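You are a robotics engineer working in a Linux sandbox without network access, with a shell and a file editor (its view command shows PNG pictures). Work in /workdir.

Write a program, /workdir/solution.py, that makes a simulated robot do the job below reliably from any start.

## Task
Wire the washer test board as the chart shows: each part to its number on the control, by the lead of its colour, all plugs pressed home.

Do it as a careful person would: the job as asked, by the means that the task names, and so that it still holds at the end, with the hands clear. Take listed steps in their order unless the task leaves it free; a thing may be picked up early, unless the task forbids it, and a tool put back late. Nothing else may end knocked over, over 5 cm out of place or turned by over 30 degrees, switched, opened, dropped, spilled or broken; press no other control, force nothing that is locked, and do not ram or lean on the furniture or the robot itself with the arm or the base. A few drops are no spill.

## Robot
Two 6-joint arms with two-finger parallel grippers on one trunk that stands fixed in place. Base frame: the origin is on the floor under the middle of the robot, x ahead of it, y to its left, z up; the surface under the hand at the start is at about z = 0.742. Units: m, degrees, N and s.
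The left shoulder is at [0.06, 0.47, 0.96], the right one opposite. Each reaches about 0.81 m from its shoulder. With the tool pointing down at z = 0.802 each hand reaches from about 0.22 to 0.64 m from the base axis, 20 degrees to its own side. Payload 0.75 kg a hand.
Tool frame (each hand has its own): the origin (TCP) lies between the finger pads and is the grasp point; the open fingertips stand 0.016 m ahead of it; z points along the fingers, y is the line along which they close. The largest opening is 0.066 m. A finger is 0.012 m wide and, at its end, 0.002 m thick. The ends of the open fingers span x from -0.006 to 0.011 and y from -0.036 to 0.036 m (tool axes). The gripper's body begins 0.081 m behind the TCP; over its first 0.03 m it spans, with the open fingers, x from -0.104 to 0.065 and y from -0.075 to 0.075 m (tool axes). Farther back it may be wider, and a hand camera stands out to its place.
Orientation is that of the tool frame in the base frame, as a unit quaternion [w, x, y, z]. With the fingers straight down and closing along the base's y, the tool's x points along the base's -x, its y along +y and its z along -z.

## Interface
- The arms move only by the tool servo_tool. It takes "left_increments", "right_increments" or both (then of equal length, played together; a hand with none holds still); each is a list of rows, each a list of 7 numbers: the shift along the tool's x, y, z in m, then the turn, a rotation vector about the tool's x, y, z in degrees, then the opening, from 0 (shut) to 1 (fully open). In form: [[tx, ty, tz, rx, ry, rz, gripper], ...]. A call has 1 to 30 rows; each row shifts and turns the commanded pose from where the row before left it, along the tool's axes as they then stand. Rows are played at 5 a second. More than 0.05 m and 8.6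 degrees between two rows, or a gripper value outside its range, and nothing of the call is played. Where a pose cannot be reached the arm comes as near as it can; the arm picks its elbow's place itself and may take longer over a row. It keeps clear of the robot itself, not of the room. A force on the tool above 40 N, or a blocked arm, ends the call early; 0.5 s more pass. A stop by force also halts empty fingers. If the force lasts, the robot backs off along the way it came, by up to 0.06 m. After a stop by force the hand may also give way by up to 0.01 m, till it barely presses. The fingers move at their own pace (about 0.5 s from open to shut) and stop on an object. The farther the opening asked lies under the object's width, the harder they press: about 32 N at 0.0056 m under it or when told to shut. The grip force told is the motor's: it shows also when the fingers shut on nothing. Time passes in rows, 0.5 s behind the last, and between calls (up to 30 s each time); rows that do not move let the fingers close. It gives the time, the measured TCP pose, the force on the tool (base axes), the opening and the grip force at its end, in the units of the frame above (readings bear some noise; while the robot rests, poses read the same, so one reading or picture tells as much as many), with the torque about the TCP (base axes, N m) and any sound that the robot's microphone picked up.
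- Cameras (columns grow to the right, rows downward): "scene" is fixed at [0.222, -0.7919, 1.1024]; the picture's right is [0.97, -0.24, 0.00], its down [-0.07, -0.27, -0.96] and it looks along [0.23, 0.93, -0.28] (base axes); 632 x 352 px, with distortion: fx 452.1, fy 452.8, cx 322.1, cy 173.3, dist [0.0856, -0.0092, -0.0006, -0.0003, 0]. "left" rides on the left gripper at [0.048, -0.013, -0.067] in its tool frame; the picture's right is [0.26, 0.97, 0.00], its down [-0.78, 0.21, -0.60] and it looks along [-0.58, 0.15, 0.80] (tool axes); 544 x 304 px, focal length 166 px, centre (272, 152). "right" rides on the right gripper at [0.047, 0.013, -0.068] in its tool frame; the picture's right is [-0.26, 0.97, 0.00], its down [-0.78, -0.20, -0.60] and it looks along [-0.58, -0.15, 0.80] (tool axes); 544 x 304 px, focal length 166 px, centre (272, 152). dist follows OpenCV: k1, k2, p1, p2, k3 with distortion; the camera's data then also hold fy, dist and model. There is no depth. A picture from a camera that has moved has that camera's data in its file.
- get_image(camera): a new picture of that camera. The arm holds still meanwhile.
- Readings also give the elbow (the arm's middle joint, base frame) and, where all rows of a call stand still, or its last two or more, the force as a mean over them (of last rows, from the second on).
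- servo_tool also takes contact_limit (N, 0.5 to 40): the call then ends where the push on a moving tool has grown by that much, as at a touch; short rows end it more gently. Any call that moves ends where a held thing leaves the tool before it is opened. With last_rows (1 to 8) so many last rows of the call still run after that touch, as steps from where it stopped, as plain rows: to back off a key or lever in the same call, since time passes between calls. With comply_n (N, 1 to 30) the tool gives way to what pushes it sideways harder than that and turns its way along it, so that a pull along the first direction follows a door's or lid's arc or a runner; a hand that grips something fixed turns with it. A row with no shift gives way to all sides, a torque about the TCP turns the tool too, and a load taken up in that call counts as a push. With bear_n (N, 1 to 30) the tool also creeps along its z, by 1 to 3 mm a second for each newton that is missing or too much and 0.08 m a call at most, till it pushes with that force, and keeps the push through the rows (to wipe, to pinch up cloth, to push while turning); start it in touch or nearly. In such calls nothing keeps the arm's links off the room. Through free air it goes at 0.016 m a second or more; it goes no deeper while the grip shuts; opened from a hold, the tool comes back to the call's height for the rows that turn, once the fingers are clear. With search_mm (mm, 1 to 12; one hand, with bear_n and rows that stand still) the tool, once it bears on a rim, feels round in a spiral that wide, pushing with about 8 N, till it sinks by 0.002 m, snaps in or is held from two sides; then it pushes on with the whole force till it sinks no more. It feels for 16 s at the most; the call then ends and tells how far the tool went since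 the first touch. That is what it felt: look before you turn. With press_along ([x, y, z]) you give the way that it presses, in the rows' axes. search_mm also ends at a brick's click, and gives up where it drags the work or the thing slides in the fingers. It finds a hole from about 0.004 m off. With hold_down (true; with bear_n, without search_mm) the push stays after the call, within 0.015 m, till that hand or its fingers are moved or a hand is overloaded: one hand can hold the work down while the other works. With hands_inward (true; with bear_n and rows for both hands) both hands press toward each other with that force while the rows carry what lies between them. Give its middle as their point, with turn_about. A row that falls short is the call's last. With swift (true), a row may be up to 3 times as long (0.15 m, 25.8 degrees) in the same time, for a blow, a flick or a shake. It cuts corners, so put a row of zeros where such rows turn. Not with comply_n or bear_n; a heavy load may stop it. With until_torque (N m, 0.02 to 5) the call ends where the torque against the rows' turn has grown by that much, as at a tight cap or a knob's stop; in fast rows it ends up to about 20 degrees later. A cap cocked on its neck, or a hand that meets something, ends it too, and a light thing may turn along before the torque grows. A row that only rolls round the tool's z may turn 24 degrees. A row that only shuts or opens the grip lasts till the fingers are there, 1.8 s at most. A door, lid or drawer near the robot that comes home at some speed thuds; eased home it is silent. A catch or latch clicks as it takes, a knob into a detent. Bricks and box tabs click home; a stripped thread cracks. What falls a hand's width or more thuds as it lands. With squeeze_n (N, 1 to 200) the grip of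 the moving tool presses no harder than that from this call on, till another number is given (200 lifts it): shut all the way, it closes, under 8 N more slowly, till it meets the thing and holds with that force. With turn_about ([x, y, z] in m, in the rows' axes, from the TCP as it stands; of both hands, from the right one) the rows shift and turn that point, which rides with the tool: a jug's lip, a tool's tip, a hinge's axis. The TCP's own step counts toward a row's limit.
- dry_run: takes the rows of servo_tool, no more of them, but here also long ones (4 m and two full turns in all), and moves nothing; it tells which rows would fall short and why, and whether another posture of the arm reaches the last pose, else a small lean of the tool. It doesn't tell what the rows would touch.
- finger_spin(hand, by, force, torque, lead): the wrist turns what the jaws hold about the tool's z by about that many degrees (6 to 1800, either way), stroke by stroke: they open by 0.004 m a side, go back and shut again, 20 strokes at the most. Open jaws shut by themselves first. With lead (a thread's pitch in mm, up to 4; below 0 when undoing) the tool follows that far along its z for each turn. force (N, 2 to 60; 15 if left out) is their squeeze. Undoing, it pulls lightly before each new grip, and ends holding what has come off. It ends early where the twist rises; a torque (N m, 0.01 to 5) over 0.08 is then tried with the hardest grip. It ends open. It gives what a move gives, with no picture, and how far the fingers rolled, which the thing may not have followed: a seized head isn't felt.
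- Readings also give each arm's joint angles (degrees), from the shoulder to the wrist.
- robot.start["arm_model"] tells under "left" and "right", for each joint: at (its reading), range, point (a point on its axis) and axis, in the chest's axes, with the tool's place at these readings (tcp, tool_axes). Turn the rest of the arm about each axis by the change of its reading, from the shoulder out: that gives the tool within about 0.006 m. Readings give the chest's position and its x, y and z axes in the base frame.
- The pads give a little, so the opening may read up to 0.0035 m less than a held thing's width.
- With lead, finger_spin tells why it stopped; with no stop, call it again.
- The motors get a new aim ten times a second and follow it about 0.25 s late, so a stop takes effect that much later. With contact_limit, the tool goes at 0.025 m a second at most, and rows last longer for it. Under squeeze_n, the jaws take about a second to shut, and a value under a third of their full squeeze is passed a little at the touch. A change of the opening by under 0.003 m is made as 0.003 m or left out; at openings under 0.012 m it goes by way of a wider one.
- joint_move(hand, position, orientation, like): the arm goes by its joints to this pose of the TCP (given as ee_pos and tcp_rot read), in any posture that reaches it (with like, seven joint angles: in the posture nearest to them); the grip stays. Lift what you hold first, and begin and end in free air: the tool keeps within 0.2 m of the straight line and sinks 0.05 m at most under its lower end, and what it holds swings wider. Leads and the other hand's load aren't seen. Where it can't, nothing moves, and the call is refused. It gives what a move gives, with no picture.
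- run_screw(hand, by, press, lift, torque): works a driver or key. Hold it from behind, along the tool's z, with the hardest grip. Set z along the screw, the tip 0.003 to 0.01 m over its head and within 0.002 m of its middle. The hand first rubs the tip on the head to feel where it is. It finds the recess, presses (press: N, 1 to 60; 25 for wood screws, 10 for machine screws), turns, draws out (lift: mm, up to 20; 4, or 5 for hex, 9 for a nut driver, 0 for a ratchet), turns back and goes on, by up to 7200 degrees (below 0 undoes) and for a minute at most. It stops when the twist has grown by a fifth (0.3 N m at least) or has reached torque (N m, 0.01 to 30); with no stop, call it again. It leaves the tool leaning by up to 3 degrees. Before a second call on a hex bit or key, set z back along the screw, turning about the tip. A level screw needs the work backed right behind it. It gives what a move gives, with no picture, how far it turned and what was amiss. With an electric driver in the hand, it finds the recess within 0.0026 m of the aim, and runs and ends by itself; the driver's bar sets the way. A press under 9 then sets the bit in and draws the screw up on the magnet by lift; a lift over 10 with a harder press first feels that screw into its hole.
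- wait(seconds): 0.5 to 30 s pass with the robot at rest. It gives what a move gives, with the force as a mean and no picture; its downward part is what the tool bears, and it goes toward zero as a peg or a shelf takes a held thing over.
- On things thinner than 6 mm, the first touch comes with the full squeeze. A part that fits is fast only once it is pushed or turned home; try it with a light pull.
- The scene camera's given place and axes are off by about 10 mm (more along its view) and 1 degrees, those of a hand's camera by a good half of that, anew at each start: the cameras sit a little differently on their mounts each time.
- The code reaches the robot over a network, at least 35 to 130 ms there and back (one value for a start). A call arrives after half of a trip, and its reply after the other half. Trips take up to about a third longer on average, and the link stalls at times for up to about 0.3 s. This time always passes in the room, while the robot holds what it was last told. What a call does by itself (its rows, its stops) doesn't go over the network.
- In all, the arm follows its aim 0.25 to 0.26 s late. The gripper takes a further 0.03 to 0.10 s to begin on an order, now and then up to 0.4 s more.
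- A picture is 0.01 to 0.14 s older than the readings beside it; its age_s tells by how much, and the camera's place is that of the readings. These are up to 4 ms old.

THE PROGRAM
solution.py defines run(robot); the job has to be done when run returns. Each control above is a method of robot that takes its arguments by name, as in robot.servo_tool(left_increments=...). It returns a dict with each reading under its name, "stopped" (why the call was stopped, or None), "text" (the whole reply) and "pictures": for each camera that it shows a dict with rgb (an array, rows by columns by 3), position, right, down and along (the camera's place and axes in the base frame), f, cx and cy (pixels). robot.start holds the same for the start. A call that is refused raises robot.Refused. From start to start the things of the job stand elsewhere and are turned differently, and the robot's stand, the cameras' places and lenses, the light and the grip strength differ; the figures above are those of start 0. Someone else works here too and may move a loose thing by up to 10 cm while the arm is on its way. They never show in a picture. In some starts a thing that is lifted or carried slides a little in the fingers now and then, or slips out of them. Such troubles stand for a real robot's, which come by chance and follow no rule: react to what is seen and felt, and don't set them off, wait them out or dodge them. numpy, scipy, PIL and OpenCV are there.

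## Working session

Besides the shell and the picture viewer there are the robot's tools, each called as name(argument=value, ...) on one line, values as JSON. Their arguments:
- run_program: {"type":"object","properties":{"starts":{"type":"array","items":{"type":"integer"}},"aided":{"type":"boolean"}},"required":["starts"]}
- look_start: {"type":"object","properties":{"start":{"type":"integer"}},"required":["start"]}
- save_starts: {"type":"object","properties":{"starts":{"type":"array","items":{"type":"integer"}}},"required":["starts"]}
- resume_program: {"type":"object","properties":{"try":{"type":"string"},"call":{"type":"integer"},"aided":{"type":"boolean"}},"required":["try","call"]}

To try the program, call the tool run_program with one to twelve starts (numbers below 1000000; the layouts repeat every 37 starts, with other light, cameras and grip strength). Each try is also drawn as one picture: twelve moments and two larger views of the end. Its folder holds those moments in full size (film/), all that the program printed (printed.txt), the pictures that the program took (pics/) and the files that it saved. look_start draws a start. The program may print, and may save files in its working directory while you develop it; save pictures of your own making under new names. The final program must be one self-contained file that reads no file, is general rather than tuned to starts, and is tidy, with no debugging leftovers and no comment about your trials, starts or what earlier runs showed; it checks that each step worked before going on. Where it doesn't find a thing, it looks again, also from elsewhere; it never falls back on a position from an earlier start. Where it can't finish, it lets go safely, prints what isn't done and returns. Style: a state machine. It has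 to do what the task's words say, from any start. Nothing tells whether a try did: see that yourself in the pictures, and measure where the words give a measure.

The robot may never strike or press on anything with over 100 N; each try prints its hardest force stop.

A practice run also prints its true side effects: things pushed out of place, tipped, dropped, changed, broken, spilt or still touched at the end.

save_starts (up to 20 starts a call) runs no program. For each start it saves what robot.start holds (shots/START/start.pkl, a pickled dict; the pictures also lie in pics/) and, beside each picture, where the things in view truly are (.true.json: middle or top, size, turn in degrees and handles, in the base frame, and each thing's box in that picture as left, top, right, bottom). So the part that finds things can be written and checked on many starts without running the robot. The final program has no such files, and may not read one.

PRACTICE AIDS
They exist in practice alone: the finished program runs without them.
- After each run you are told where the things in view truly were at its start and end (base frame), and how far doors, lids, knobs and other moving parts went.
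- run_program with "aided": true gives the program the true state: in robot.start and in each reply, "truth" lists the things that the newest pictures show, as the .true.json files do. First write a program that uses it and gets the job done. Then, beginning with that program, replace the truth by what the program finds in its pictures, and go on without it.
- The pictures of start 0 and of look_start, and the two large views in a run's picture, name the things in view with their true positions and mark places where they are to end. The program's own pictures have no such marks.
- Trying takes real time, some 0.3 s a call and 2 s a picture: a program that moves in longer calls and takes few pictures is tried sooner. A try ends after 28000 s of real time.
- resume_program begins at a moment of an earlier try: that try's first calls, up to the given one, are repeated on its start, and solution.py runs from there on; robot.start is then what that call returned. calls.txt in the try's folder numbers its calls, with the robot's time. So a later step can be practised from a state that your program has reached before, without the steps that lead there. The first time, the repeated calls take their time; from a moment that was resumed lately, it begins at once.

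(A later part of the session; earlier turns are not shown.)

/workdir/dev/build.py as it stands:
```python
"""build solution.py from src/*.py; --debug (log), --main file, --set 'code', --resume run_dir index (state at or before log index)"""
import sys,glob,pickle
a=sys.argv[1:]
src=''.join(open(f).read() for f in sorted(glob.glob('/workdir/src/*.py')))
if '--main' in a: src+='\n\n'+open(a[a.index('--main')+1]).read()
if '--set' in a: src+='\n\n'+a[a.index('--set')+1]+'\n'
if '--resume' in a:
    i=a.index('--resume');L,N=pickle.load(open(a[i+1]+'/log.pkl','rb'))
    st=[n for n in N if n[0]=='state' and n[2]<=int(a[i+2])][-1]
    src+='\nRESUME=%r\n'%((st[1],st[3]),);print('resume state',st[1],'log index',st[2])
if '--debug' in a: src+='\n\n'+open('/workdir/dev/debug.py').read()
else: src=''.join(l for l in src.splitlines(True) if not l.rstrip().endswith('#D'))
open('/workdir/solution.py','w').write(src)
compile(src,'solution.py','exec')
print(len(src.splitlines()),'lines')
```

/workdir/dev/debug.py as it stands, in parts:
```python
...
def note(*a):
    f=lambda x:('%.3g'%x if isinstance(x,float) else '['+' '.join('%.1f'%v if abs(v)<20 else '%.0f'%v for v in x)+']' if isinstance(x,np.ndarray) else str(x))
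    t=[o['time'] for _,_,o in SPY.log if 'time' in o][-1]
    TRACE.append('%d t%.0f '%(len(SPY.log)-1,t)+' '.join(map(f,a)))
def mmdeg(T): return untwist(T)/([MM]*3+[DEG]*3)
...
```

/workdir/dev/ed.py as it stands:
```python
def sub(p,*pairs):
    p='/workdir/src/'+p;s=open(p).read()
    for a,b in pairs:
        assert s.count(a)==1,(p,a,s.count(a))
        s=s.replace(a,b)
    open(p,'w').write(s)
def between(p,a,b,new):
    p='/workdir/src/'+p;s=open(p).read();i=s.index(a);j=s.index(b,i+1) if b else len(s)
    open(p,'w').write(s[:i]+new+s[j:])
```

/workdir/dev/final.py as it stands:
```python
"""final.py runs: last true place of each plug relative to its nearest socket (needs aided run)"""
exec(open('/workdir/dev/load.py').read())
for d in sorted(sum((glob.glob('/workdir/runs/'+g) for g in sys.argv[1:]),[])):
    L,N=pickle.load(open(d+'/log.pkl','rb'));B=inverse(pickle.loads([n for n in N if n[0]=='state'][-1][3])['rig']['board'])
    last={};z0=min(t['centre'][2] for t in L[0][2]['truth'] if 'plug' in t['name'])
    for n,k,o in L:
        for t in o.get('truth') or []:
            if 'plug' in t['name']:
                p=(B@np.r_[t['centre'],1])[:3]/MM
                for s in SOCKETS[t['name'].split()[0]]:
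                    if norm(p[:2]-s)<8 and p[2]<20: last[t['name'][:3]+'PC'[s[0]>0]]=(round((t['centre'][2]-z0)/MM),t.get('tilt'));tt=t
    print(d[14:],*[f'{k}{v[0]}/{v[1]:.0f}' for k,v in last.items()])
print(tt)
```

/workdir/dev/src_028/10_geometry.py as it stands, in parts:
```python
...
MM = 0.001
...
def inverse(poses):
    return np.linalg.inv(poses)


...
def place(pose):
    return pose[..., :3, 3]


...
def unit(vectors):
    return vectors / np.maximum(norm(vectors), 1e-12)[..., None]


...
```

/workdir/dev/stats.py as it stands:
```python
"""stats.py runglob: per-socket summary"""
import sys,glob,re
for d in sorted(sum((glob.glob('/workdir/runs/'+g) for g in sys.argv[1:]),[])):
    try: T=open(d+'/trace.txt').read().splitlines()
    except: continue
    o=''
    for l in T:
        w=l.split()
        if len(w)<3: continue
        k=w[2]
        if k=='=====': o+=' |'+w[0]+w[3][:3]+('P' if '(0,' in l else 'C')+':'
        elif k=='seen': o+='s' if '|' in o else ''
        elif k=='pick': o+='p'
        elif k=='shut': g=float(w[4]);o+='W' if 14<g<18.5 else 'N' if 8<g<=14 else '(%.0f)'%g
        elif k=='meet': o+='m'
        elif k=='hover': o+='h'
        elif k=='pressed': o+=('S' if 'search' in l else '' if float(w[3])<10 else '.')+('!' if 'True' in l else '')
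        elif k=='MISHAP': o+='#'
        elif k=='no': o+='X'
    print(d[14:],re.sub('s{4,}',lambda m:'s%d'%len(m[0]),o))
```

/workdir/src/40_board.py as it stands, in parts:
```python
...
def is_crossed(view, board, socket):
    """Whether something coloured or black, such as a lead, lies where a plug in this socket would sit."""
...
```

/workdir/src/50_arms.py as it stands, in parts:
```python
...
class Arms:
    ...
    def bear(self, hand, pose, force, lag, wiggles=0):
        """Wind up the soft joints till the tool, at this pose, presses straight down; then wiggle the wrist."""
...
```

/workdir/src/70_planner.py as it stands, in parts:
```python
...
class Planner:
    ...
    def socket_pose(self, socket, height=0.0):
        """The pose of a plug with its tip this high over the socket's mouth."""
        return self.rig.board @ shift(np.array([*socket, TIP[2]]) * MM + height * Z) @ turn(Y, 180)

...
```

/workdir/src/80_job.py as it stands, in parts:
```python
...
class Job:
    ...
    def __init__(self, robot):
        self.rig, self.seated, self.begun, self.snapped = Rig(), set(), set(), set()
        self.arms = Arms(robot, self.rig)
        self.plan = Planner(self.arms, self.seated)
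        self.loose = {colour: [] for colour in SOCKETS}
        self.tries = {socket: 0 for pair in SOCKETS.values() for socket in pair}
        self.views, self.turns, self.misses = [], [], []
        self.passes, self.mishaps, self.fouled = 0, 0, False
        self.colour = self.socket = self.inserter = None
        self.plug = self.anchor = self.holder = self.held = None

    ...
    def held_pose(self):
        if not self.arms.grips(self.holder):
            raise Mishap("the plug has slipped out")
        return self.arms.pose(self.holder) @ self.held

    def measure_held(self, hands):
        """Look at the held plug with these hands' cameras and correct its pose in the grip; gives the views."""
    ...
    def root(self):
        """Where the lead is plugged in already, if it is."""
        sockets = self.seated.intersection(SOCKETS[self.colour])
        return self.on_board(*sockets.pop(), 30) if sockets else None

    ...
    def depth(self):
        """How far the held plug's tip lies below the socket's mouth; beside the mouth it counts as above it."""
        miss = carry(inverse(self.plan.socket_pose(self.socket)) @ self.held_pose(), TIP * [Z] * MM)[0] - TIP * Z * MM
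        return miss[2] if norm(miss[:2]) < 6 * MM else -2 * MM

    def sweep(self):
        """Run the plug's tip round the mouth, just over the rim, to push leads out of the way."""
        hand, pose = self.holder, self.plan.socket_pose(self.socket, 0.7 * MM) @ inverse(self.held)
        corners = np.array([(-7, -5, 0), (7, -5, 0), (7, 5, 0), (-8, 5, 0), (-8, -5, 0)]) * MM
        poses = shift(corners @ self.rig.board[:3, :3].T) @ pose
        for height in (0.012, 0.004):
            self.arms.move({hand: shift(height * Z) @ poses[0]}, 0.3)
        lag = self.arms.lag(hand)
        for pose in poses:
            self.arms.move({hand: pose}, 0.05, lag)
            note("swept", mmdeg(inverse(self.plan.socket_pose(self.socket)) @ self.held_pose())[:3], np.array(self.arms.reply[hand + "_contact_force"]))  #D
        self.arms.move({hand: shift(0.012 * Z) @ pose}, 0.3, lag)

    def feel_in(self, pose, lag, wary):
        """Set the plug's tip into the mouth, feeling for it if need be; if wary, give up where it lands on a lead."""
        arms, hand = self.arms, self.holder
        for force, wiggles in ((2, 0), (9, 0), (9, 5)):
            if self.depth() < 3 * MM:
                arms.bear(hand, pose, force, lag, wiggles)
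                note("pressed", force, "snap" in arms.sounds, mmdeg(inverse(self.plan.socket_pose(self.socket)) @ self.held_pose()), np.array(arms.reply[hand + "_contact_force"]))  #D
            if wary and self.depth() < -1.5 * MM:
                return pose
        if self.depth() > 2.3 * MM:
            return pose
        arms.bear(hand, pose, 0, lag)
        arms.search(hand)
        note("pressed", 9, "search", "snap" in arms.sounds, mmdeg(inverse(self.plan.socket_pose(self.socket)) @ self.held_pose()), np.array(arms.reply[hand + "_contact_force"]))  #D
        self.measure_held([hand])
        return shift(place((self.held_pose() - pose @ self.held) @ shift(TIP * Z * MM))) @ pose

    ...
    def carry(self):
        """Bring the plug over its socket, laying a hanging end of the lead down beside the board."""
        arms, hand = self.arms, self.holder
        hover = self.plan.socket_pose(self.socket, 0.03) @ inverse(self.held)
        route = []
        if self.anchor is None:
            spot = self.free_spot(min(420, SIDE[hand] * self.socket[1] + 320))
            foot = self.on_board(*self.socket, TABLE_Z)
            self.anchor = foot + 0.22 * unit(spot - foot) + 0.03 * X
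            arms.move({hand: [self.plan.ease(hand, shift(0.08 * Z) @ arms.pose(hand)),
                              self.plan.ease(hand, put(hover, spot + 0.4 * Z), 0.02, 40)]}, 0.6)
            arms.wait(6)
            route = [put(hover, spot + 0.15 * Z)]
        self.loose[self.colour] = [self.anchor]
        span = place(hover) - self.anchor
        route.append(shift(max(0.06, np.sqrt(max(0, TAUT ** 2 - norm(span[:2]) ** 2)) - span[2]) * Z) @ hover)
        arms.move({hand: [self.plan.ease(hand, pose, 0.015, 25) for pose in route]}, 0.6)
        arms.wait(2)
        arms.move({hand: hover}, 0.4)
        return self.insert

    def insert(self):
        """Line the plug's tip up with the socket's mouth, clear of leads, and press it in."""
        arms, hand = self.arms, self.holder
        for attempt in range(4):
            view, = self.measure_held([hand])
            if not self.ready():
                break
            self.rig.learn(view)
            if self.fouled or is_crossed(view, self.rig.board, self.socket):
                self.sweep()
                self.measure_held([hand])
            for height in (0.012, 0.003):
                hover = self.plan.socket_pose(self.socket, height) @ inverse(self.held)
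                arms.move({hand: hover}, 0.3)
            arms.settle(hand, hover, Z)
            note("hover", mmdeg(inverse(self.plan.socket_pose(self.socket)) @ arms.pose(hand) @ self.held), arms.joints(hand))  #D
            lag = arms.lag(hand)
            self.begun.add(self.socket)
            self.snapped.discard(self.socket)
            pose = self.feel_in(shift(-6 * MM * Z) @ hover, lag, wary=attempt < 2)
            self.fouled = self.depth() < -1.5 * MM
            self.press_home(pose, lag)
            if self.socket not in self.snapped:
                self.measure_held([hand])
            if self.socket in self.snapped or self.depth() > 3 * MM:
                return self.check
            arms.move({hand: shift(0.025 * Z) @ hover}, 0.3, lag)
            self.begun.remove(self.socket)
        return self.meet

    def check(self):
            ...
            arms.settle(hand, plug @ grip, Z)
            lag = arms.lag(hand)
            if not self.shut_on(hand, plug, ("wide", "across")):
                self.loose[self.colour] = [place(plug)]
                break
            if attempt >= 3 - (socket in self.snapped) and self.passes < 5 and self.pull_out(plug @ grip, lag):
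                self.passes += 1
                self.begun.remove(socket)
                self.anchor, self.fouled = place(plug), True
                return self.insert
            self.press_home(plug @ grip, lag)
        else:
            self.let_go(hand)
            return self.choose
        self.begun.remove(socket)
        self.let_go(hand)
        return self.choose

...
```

```bash
cd /workdir && python3 - <<'E'
exec(open('dev/ed.py').read())
sub('src/80_job.py',("foot + 0.22 * unit(spot - foot)","foot + 0.18 * unit(spot - foot)"))
E
python3 dev/stats.py '029_*'; python3 dev/build.py --debug --set 'Job.choose=Job.meet=lambda s:None;Job.report=lambda s:None' --resume runs/029_start54 352
```

```text
029_start43  |47greP:sppWmWWh.!.! |99greC:sppWmWWh..!.! |151yelP:sppWmWWh.!.! |202yelC:sppNmNWhS..!.! |260redP:sppWmWhS.!.! |308redC:sppWmWWh..!.! |364blaP:sppWmWhS..!.! |411blaC:ssppNmNWhShShSm(21)WWh.!.! |551bluC:sppWmWh.!.! |596bluP:sppWmWWh.!.!
029_start47  |47greP:sppWmWWh.!.! |101greC:sppWmWWh..!.! |152yelP:sppWmWWh.!.! |199yelC:sppNmWh.!.! |240redP:sppWmWh.!.! |282redC:sppWmWWhS...!.! |337blaP:sppWmWh..!.! |383blaC:sppWmNWh.!.! |430bluC:sppWmWhS...!.! |480bluP:spp# |499bluP:sppNmWWh.!.!
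029_start54  |47greP:sppWmWWh...!.! |100greC:sppWmWWh..!.! |150yelP:sppWmWWh..!.! |204yelC:sppWmWh...!.! |251redP:sppWmWh.!.! |306redC:ssppNmNWhShS............!.! |406blaP:sppWmWh.!.! |448blaC:s10ppNmNWh.!.! |556bluC:sppWmWh.!.! |602bluP:sppNmNWh.!.!
029_start57  |47greP:sppWm(20)WWh..!.! |105greC:sppWmWWh..!.! |156yelP:sppWmWWh.!.! |209yelC:sppWmNWh...!.! |261redP:sppWmWh..!.! |309redC:sppWmNWh.!.! |354blaP:sppWmWh..!.! |399blaC:ssppWmWWh.!.! |461bluC:sppWmWh..!.! |504bluP:sppWmWWh.!.!
029_start59  |47greP:spp(19) |69greP:spp(0) |86greP:sppWmWWh.!.! |137greC:sppWmW(21)WhS.hShShSmNWhShShShSmNWhShShShSmNWhShShShSX |501greC:ssppNmNWhShShShSmNWhShShS.hSmWWhShShShSmWWhShShShSX |861greC:spp(23) |884yelP:sppWmWWh..!.! |938yelC:ssppWmWWh.!.! |998redP:sppWmWh..!.! |1045redC:ssppWmWWh...!.! |1108blaP:sppWm# |1129blaP:s7ppWmWh.!.! |1209blaC:sppNmWh.!.! |1253bluP:sppWmWWh.!.! |1306bluC:sppNmNWh..!.! |1359greC:sppWmWWhSm#m#m#X#X#X#X#X#X#X#X#X#X# |1451blaP:s9 |1511blaC:s9 |1571blaC:s9 |1631greC:spp |1642greC:sppWmWWhShShShSmWWhS.hShShSmNWhSmWWhSX |1911blaP:sssppWmWWhS.!.! |1978blaC:ssppNmNmWWh..!.!
029_start64  |47greP:sppWmWWh.!.! |95greC:s7pp |163greC:sppWmWWh..!.! |221yelP:sppWm(19)WWh...!.! |279yelC:spp(5) |297yelC:sppWmWh...........!.! |366redP:sppWmWh..!.! |412redC:ssppWmWWhShS..... |501redC:ssppWmNWh.........!.! |576blaP:sppWmWh.!.! |621blaC:ssppWmWWh..!.! |682bluC:sppWmWh..!.! |730bluP:sppNmWWh..!.!
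029_start73  |47greP:sppWmWWh..!.! |97greC:sppWmWWh.!.! |150yelP:sppWmWWhS.......!.! |224yelC:sppNmNWh.!.! |278redP:sppWmWh.!.! |325redC:sppWmNWh..!.! |375blaP:sppWm(19)Wh..!.! |427blaC:sssppWmWhSh.!.! |503bluP:sppWmWWh.!.! |556bluC:ssppWmNWh..!.!
resume state insert log index 351
1613 linesTraceback (most recent call last):
  File "<stdin>", line 2, in <module>
  File "<string>", line 2, in sub
FileNotFoundError: [Errno 2] No such file or directory: '/workdir/src/src/80_job.py'
```

```bash
cd /workdir && python3 - <<'E'
exec(open('dev/ed.py').read())
sub('80_job.py',("foot + 0.22 * unit(spot - foot)","foot + 0.18 * unit(spot - foot)"))
E
python3 dev/build.py --debug --set 'Job.choose=Job.meet=lambda s:None;Job.report=lambda s:None' --resume runs/029_start54 352
```

```text
resume state insert log index 351
1613 lines
```

resume_program(try="029_start54", call=351, aided=true)

```text
start 54: the program ran to its end; ended at 690 s after 65 calls; force stops 0; side effects: none; picture: runs/031_start54/film.png
truly, at the start (base frame, m): yellow lead middle [0.609, 0.254, 0.747]; yellow plug middle [0.604, 0.148, 0.75], turned -169.0 degrees; yellow plug middle [0.651, 0.157, 0.75], turned -169.0 degrees; red lead middle [0.4, -0.405, 0.748]; red plug middle [0.341, -0.315, 0.75], turned 20.0 degrees; red plug middle [0.388, -0.302, 0.75], turned 22.0 degrees; blue lead middle [0.386, 0.299, 0.747]; blue plug middle [0.347, 0.2, 0.75], turned 172.0 degrees; blue plug middle [0.395, 0.194, 0.75], turned 172.0 degrees; green lead middle [0.443, -0.446, 0.748]; green plug middle [0.471, -0.344, 0.751], turned -27.0 degrees; green plug middle [0.509, -0.365, 0.75], turned -26.0 degrees; black lead middle [0.524, 0.252, 0.747]; black plug middle [0.49,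 0.152, 0.75], turned 174.0 degrees; black plug middle [0.537, 0.147, 0.75], turned 174.0 degrees
truly, at the end (base frame, m): yellow lead middle [0.533, 0.016, 0.815]; yellow plug middle [0.443, 0.075, 0.802], turned 82.0 degrees; yellow plug middle [0.564, -0.031, 0.805], turned 83.0 degrees; red lead middle [0.501, 0.026, 0.808]; red plug middle [0.572, 0.02, 0.802], turned 83.0 degrees; red plug middle [0.434, 0.003, 0.802], turned 82.0 degrees; blue lead middle [0.386, 0.299, 0.747]; blue plug middle [0.347, 0.2, 0.75], turned 172.0 degrees; blue plug middle [0.395, 0.194, 0.75], turned 172.0 degrees; green lead middle [0.524, -0.145, 0.823]; green plug middle [0.547, -0.187, 0.802], turned 84.0 degrees; green plug middle [0.417, -0.141, 0.802], turned 83.0 degrees; black lead middle [0.524, 0.252, 0.747]; black plug middle [0.49, 0.152, 0.75], turned 174.0 degrees; black plug middle [0.537, 0.147, 0.75], turned 174.0 degrees; wiring chart middle [0.754, -0.182, 0.877], turned -116.0 degrees
real 207 s, cpu 1 s, pics 10
```

```bash
cd /workdir && cut -c1-200 runs/031_start54/trace.txt
```

```text
1 t579 held left 0.777 79.1 [5.6 13.8] 45.1 moved -0.146 [-0.3 0.3] 1.94
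4 t583 swept [5.2 -6.4 -4.3] [-3.1 2.6 1.1]
5 t586 swept [-7.7 -9.2 -4.4] [-6.4 9.2 2.7]
6 t589 swept [-7.5 0.1 -3.7] [6.2 -9.1 0.1]
7 t592 swept [3.7 8.1 -0.2] [8.6 -8.7 -0.2]
8 t595 swept [3.6 -3.5 -4.0] [-6.9 8.4 2.8]
10 t596 held left 0.769 78.9 [5.8 13.4] 45.1 moved -0.0724 [0.2 -0.4] -0.0732
13 t599 hover [-0.6 0.4 -3.7 0.0 0.1 -0.2] [50 58 51 -46 45 65]
14 t600 pressed 2 False [-3.2 -2.0 -3.9 0.6 -0.9 0.3] [-3.7 3.9 8.2]
16 t601 held left 0.751 76.9 [5.7 13.4] 45.2 moved -0.169 [-0.0 0.0] 0.102
18 t603 held left 0.753 77.1 [5.7 13.6] 45.3 moved -0.166 [-0.1 0.3] 0.145
21 t606 swept [7.1 -5.9 -1.5] [-6.1 7.4 1.4]
22 t609 swept [-3.4 -10.6 -1.0] [-8.2 8.5 1.4]
23 t612 swept [-1.4 -6.7 -0.3] [5.5 -9.7 -0.6]
24 t615 swept [6.0 4.0 -0.1] [7.2 -8.8 0.8]
25 t618 swept [7.1 -4.8 -0.8] [-6.8 9.0 1.9]
27 t619 held left 0.737 75.6 [5.5 13.8] 43.7 moved -0.0253 [-0.1 0.1] -1.62
31 t622 hover [-0.6 0.3 -3.9 0.1 -0.2 -0.0] [50 59 50 -44 46 63]
32 t624 pressed 2 False [-3.8 5.0 0.0 -0.4 -0.2 -0.4] [-5.4 8.8 6.1]
34 t625 held left 0.644 65.9 [5.5 13.7] 44.5 moved -0.0992 [-0.0 -0.1] 0.763
36 t626 held left 0.787 80.6 [5.4 13.8] 44.6 moved -0.142 [-0.1 0.2] 0.112
39 t630 swept [5.8 -4.2 -3.4] [-6.9 8.3 2.6]
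40 t634 swept [-7.3 -2.8 -2.6] [-7.5 8.9 2.2]
41 t636 swept [-4.5 1.8 -0.2] [7.8 -9.3 -0.4]
42 t640 swept [5.3 8.2 0.1] [7.6 -8.6 -0.3]
43 t642 swept [6.0 -1.4 -3.7] [-6.6 8.6 3.8]
45 t643 held left 0.765 78.5 [5.5 13.6] 43.4 moved -0.163 [0.1 -0.2] -1.13
49 t647 hover [-0.8 0.5 -3.9 0.2 0.0 -0.1] [50 59 49 -43 46 62]
50 t648 pressed 2 False [-3.4 2.2 -0.3 0.4 -0.7 0.0] [1.0 1.5 7.4]
51 t650 pressed 9 False [-3.4 2.3 -0.3 -0.0 -0.8 -0.0] [-1.5 2.1 13.6]
52 t652 pressed 9 False [-3.5 2.1 -0.3 -0.2 -0.7 -0.1] [2.7 -2.7 13.6]
54 t668 STOP stopped in row 4 (left hand): it sank and bears again, or is held from two sides; the commanded pose is now the measured one
54 t668 pressed 9 search False [-1.9 0.1 5.4 0.6 -2.5 0.6] [0.6 -2.9 3.9]
55 t668 held left 0.568 57.7 [6.0 12.6] 53.9 moved -0.0503 [0.5 -1.0] 10.4
56 t672 pressed 13 False [-1.2 0.5 4.9 0.3 10.0 0.6] [3.5 -3.8 15.1]
57 t675 pressed 19 False [-0.5 1.0 6.8 -0.0 10.3 0.3] [-0.1 1.3 19.5]
58 t678 pressed 24 False [-0.5 1.2 7.0 -0.0 10.4 0.4] [1.5 -1.1 22]
59 t681 pressed 28 True [-0.1 1.2 8.7 -0.2 10.4 0.3] [0.6 0.3 26]
60 t684 pressed 18 True [-0.1 0.7 9.0 -0.2 10.3 0.3] [-4.0 2.9 21]
63 t688 seat (134.7, 104) 0.458 0.688
```

```bash
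cd /workdir && cat dev/pic.py; python3 dev/pic.py view/a.png 4 2 190,90,350,220 031_start54:1 031_start54:10 031_start54:16 031_start54:18 031_start54:27 031_start54:34 031_start54:36 031_start54:45 031_start54:55 031_start54:63
```

```text
"""pic.py out cols scale crop run:idx ... : raw pictures by log index (last picture at or before idx)"""
exec(open('/workdir/dev/load.py').read())
out,cols,s,crop=sys.argv[1],int(sys.argv[2]),float(sys.argv[3]),[int(v) for v in sys.argv[4].split(',')];ims=[];C={}
for a in sys.argv[5:]:
    if ':' in a: run,a=a.split(':')
    if run not in C: C={run:pickle.load(open(f'runs/{run}/log.pkl','rb'))[0]}
    L=C[run];i=int(a)
    while not L[i][2].get('pictures'): i-=1
    c,p=list(L[i][2]['pictures'].items())[-1];im=cv2.imdecode(p['rgb'],1)[crop[1]:crop[3],crop[0]:crop[2],::-1]
    im=((im/255)**.7*255).astype(np.uint8)
    ims.append(label(cv2.resize(im,None,fx=s,fy=s,interpolation=cv2.INTER_CUBIC),f'{run[9:]}:{i} {c[0]}'))
mont(ims,out,cols)
```

View /workdir/view/a.png

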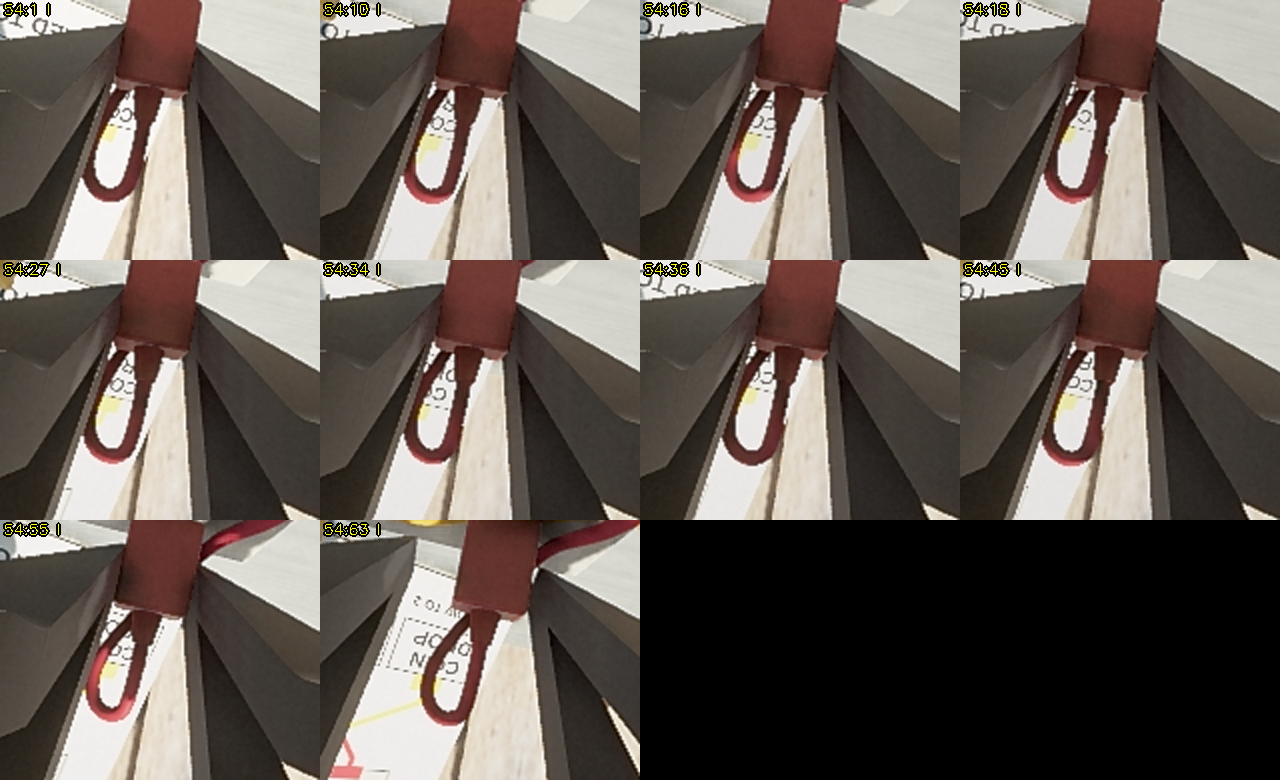

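```bash
cd /workdir && python3 dev/pic.py view/a.png 4 2 195,0,355,120 031_start54:1 031_start54:10 031_start54:16 031_start54:18 031_start54:27 031_start54:34 031_start54:36 031_start54:45 031_start54:55 031_start54:63
```

```text
(no output)
```

View /workdir/view/a.png

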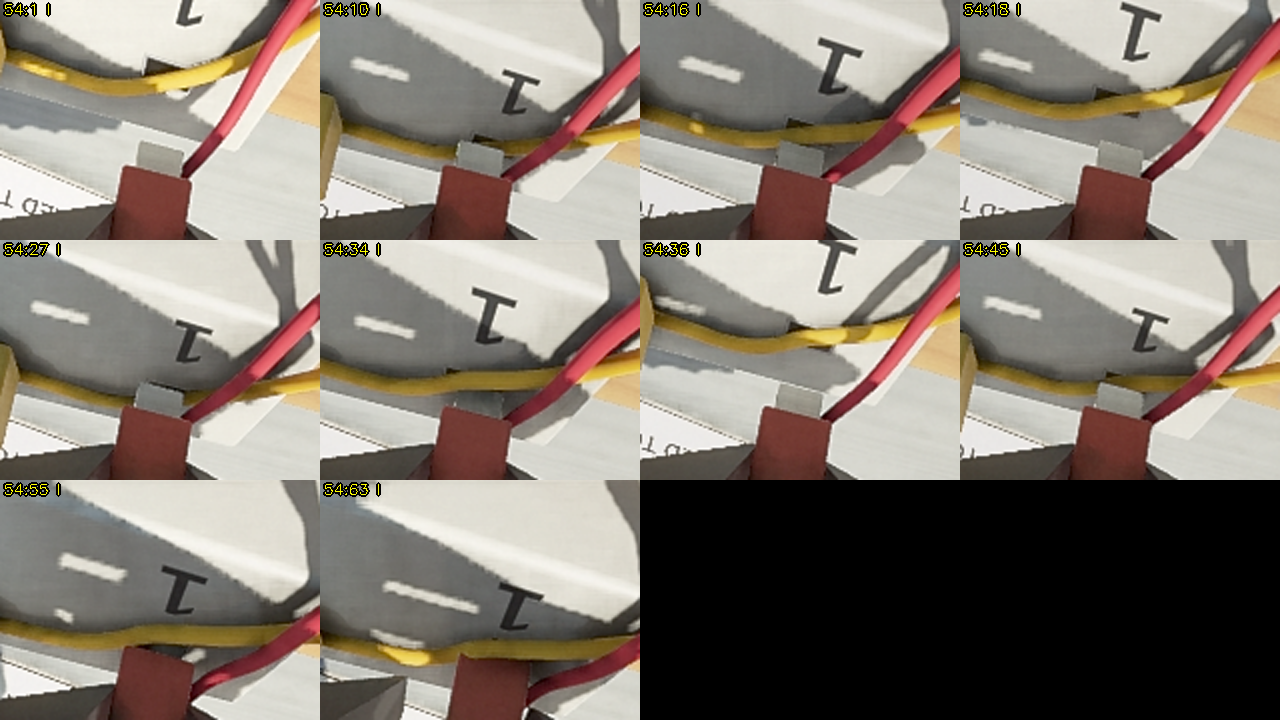

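```bash
cd /workdir && grep -n "is_crossed" -A16 src/40_board.py | head -40; python3 - <<'E'
exec(open('dev/ed.py').read())
between('80_job.py','    def sweep(self):','        if self.depth() > 2.3 * MM:','''    def feel_in(self, pose, lag):
        """Set the plug's tip into the mouth, feeling for it if need be; gives the pose to press from."""
        arms, hand = self.arms, self.holder
        for force, wiggles in ((2, 0), (9, 0), (9, 5)):
            if self.depth() < 3 * MM:
                arms.bear(hand, pose, force, lag, wiggles)
                note("pressed", force, "snap" in arms.sounds, mmdeg(inverse(self.plan.socket_pose(self.socket)) @ self.held_pose()), np.array(arms.reply[hand + "_contact_force"]))  #D
''')
sub('80_job.py',('''            if self.fouled or is_crossed(view, self.rig.board, self.socket):
                self.sweep()
                self.measure_held([hand])
''','''            if is_crossed(view, self.rig.board, self.socket): note("crossed")  #D
'''),(''', lag, wary=attempt < 2)
            self.fouled = self.depth() < -1.5 * MM
''',''', lag)
'''),('''                self.anchor, self.fouled = place(plug), True
                return self.insert''','''                self.anchor = place(plug) - 0.1 * Z if self.root() is None else self.root()
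                return self.carry'''),
('''                        self.passes, self.mishaps, self.fouled = 0, 0, False''','''                        self.passes = self.mishaps = 0'''),
('''        self.passes, self.mishaps, self.fouled = 0, 0, False''','''        self.passes = self.mishaps = 0'''))
E
grep -n "fouled" src/*.py; sed -n '/def feel_in/,/def press(/p' src/80_job.py | cut -c1-130; python3 dev/build.py --debug --set 'Job.choose=lambda s:None;Job.report=lambda s:None' --resume runs/029_start59 137
```

```text
54:def is_crossed(view, board, socket):
55-    """Whether something coloured or black, such as a lead, lies where a plug in this socket would sit."""
56-    points = lattice(np.arange(-8, 8.5), np.arange(-10, 10.5), [1])
57-    points = points[(np.abs(points[:, :2]) > [6.5, 8.5]).any(1)] + [*socket, 0]
58-    pixels = view.pixels(carry(board, points * MM))
59-    pixels = pixels[sample(view.clear, pixels) > 0.99]
60-    if not len(pixels):
61-        return False
62-    light, chroma = sample(view.light, pixels), sample(view.chroma, pixels)
63-    return np.mean((norm(chroma) > 0.4) | (light < np.percentile(light, 80) - 1)) > 0.04
64-
65-
66-def find_board(view):
67-    """Search a whole picture for the board; gives its pose in the camera."""
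68-    red, blue = view.chroma[..., 0], view.chroma[..., 1]
69-    wood = ramp(0.6 * red - 0.8 * blue, 0.2, 0.4) * ramp(red, 0.75, 0.55) * ramp(red, 0.02, 0.1)
70-    colours = cv2.GaussianBlur(np.dstack([wood, ramp(red, 0.5, 0.8), ramp(blue - red, 0.4, 0.8)]), (0, 0), 2)
    def feel_in(self, pose, lag):
        """Set the plug's tip into the mouth, feeling for it if need be; gives the pose to press from."""
        arms, hand = self.arms, self.holder
        for force, wiggles in ((2, 0), (9, 0), (9, 5)):
            if self.depth() < 3 * MM:
                arms.bear(hand, pose, force, lag, wiggles)
                note("pressed", force, "snap" in arms.sounds, mmdeg(inverse(self.plan.socket_pose(self.socket)) @ self.held_pose()
        if self.depth() > 2.3 * MM:
            return pose
        arms.bear(hand, pose, 0, lag)
        arms.search(hand)
        note("pressed", 9, "search", "snap" in arms.sounds, mmdeg(inverse(self.plan.socket_pose(self.socket)) @ self.held_pose()),
        self.measure_held([hand])
        return shift(place((self.held_pose() - pose @ self.held) @ shift(TIP * Z * MM))) @ pose

    def press(self, pose, lag, force, wiggles=5):
resume state find log index 137
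1595 lines
```

resume_program(try="029_start59", call=137, aided=true)

```text
start 59: the program ran to its end; ended at 324 s after 54 calls; force stops 0; side effects: none; picture: runs/032_start59/film.png
truly, at the start (base frame, m): yellow lead middle [0.487, 0.47, 0.737]; yellow plug middle [0.526, 0.373, 0.739], turned -147.0 degrees; yellow plug middle [0.567, 0.4, 0.739], turned -142.0 degrees; red lead middle [0.416, -0.292, 0.735]; red plug middle [0.43, -0.187, 0.739], turned -21.0 degrees; red plug middle [0.474, -0.204, 0.739], turned -21.0 degrees; blue lead middle [0.261, 0.42, 0.735]; blue plug middle [0.314, 0.328, 0.739], turned -137.0 degrees; blue plug middle [0.349, 0.361, 0.739], turned -137.0 degrees; green lead middle [0.638, -0.241, 0.735]; green plug middle [0.626, -0.136, 0.739], turned -7.0 degrees; green plug middle [0.674, -0.142, 0.739], turned -7.0 degrees; black lead middle [0.459, 0.483, 0.737]; black plug middle [0.417, 0.385, 0.739], turned 168.0 degrees; black plug middle [0.458, 0.379, 0.739], turned 165.0 degrees
truly, at the end (base frame, m): yellow lead middle [0.487, 0.47, 0.737]; yellow plug middle [0.526, 0.373, 0.739], turned -147.0 degrees; yellow plug middle [0.567, 0.4, 0.739], turned -142.0 degrees; red lead middle [0.416, -0.292, 0.735]; red plug middle [0.43, -0.187, 0.739], turned -21.0 degrees; red plug middle [0.474, -0.204, 0.739], turned -21.0 degrees; blue lead middle [0.261, 0.42, 0.735]; blue plug middle [0.314, 0.328, 0.739], turned -137.0 degrees; blue plug middle [0.349, 0.361, 0.739], turned -137.0 degrees; green lead middle [0.54, -0.004, 0.796]; green plug middle [0.45, 0.029, 0.79], turned 97.0 degrees; green plug middle [0.586, 0.014, 0.79], turned 98.0 degrees; black lead middle [0.459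, 0.483, 0.737]; wiring chart middle [0.832, 0.066, 0.865], turned -76.0 degrees
real 103 s, cpu 4 s, pics 14
```

```bash
cd /workdir && cut -c1-200 runs/032_start59/trace.txt | head -70
```

```text
6 t240 seen green [64 -330 -40 75] [65 -329 -41 41] [67 -331 -41 33] [68 -332 -40 37] [61 -323 -42 24]
8 t245 pick right 0.753 0.276 [64 -331 -39] [-57 2.4 -4.2] [119 -0.0 135]
10 t246 pick right 0.734 0.245 [63 -331 -38] [-57 3.1 -6.3] [119 -0.0 135]
13 t250 shut right 17 [8.1 -0.2 12.2] 82.5 0.315
15 t252 held right 0.627 79.5 [7.4 14.4] 88.5 moved 0.0413 [-0.7 2.2] 5.97
15 t252 meet 3.59 [43 -104 224] [0.6 0.5 0.6] 0.201 [36 34 64 46 52 79] [36 33 94 124 52 8.8] [31 48 75 121 73 -1.1]
20 t264 held left right 0.646 150 [7.6 13.7] 89 moved 0.174 [0.2 -0.6] 0.535
23 t268 shut left 17 [-4.9 0.6 18.7] 135 -0.386
28 t274 held left right 0.699 142 [-4.4 17.7] 134 moved 0.0243 [0.6 -1.0] -0.246
30 t276 shut right 20.4 [7.5 -0.8 15.3] 45 32
34 t279 held left right 0.756 153 [7.3 14.2] 45.6 moved 31.4 [-0.2 -1.0] 0.533
39 t295 held right 0.732 79.7 [7.7 14.4] 43.9 moved 30.6 [0.5 0.2] -1.69
42 t298 hover [-0.7 -0.1 -4.8 -0.1 -0.1 0.1] [43 61 46 -7.5 32 13.7]
43 t299 pressed 2 False [-0.1 -0.1 1.4 -0.1 0.0 0.0] [-7.5 -5.8 6.3]
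44 t301 pressed 9 False [-0.3 0.6 2.2 0.1 0.1 0.1] [5.2 5.7 9.9]
45 t304 pressed 9 False [0.4 0.5 4.6 0.2 0.3 0.2] [2.7 2.0 11.6]
46 t307 pressed 13 False [0.6 0.5 5.2 0.5 0.4 0.1] [2.9 3.9 16.5]
47 t310 pressed 19 False [2.0 -0.4 8.3 0.8 0.9 0.4] [2.1 2.6 19.3]
48 t313 pressed 24 False [2.6 -0.8 8.7 1.0 1.1 0.3] [4.1 3.1 24]
49 t316 pressed 28 False [3.5 -1.1 11.3 1.3 1.3 0.3] [6.5 6.3 26]
52 t322 seat (134.7, -104) -0.339 0.721
```

```bash
cd /workdir && python3 - <<'E'
import pickle
L,N=pickle.load(open('runs/032_start59/log.pkl','rb'))
for i,(n,k,o) in enumerate(L):
    if i>42: print(i,n,[l for l in o['text'].splitlines() if 'heard' in l],o.get('right_finger_gap'),[t['centre'] for t in o.get('truth',[]) if t['name']=='green plug'])
E
python3 dev/final.py '032_*'
```

```text
43 servo_tool [] 0.0204 [[0.449, 0.029, 0.79], [0.587, 0.013, 0.798]]
44 servo_tool [] 0.0204 [[0.449, 0.029, 0.79], [0.587, 0.013, 0.798]]
45 servo_tool [] 0.0204 [[0.449, 0.029, 0.79], [0.586, 0.013, 0.795]]
46 servo_tool [] 0.0204 [[0.449, 0.029, 0.79], [0.586, 0.013, 0.795]]
47 servo_tool [] 0.0204 [[0.449, 0.029, 0.79], [0.585, 0.013, 0.792]]
48 servo_tool [] 0.0204 [[0.449, 0.029, 0.79], [0.585, 0.013, 0.792]]
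49 servo_tool [] 0.0204 [[0.449, 0.029, 0.79], [0.585, 0.013, 0.792]]
50 servo_tool ['heard: snap'] 0.0202 [[0.449, 0.029, 0.79], [0.586, 0.014, 0.79]]
51 servo_tool [] 0.0322 [[0.45, 0.029, 0.79], [0.586, 0.014, 0.79]]
52 get_image [] None [[0.45, 0.029, 0.79], [0.586, 0.014, 0.79]]
53 servo_tool [] 0.0322 [[0.45, 0.029, 0.79], [0.586, 0.014, 0.79]]
54 servo_tool [] 0.0322 [[0.45, 0.029, 0.79], [0.586, 0.014, 0.79]]
032_start59 greP51/0 greC51/1
{'name': 'green plug', 'centre': [0.586, 0.014, 0.79], 'size': [0.018, 0.012, 0.041], 'yaw': 98.0, 'tilt': 1, 'foot_top_z': [0.77, 0.811]}
```

```bash
cd /workdir && python3 - <<'E'
s=open('dev/stats.py').read()
s=s.replace("'W' if 14<g<18.5 else","'W' if 14<g<18.4 else 'A' if 18.4<g<22.5 and abs(float(w[-1]))>15 and abs(float(w[-1]))<50 else")
s=s.replace("        elif k=='MISHAP'","        elif k=='crossed': o+='x'\n        elif k=='seat': o+='<%.1f%s>'%(float(w[-2]),'' if float(w[-1])>.42 else '?')\n        elif k=='inspected': o+=' I%s '%w[3]\n        elif k=='MISHAP'")
open('dev/stats.py','w').write(s)
E
python3 dev/build.py --debug
```

```text
1590 lines
```

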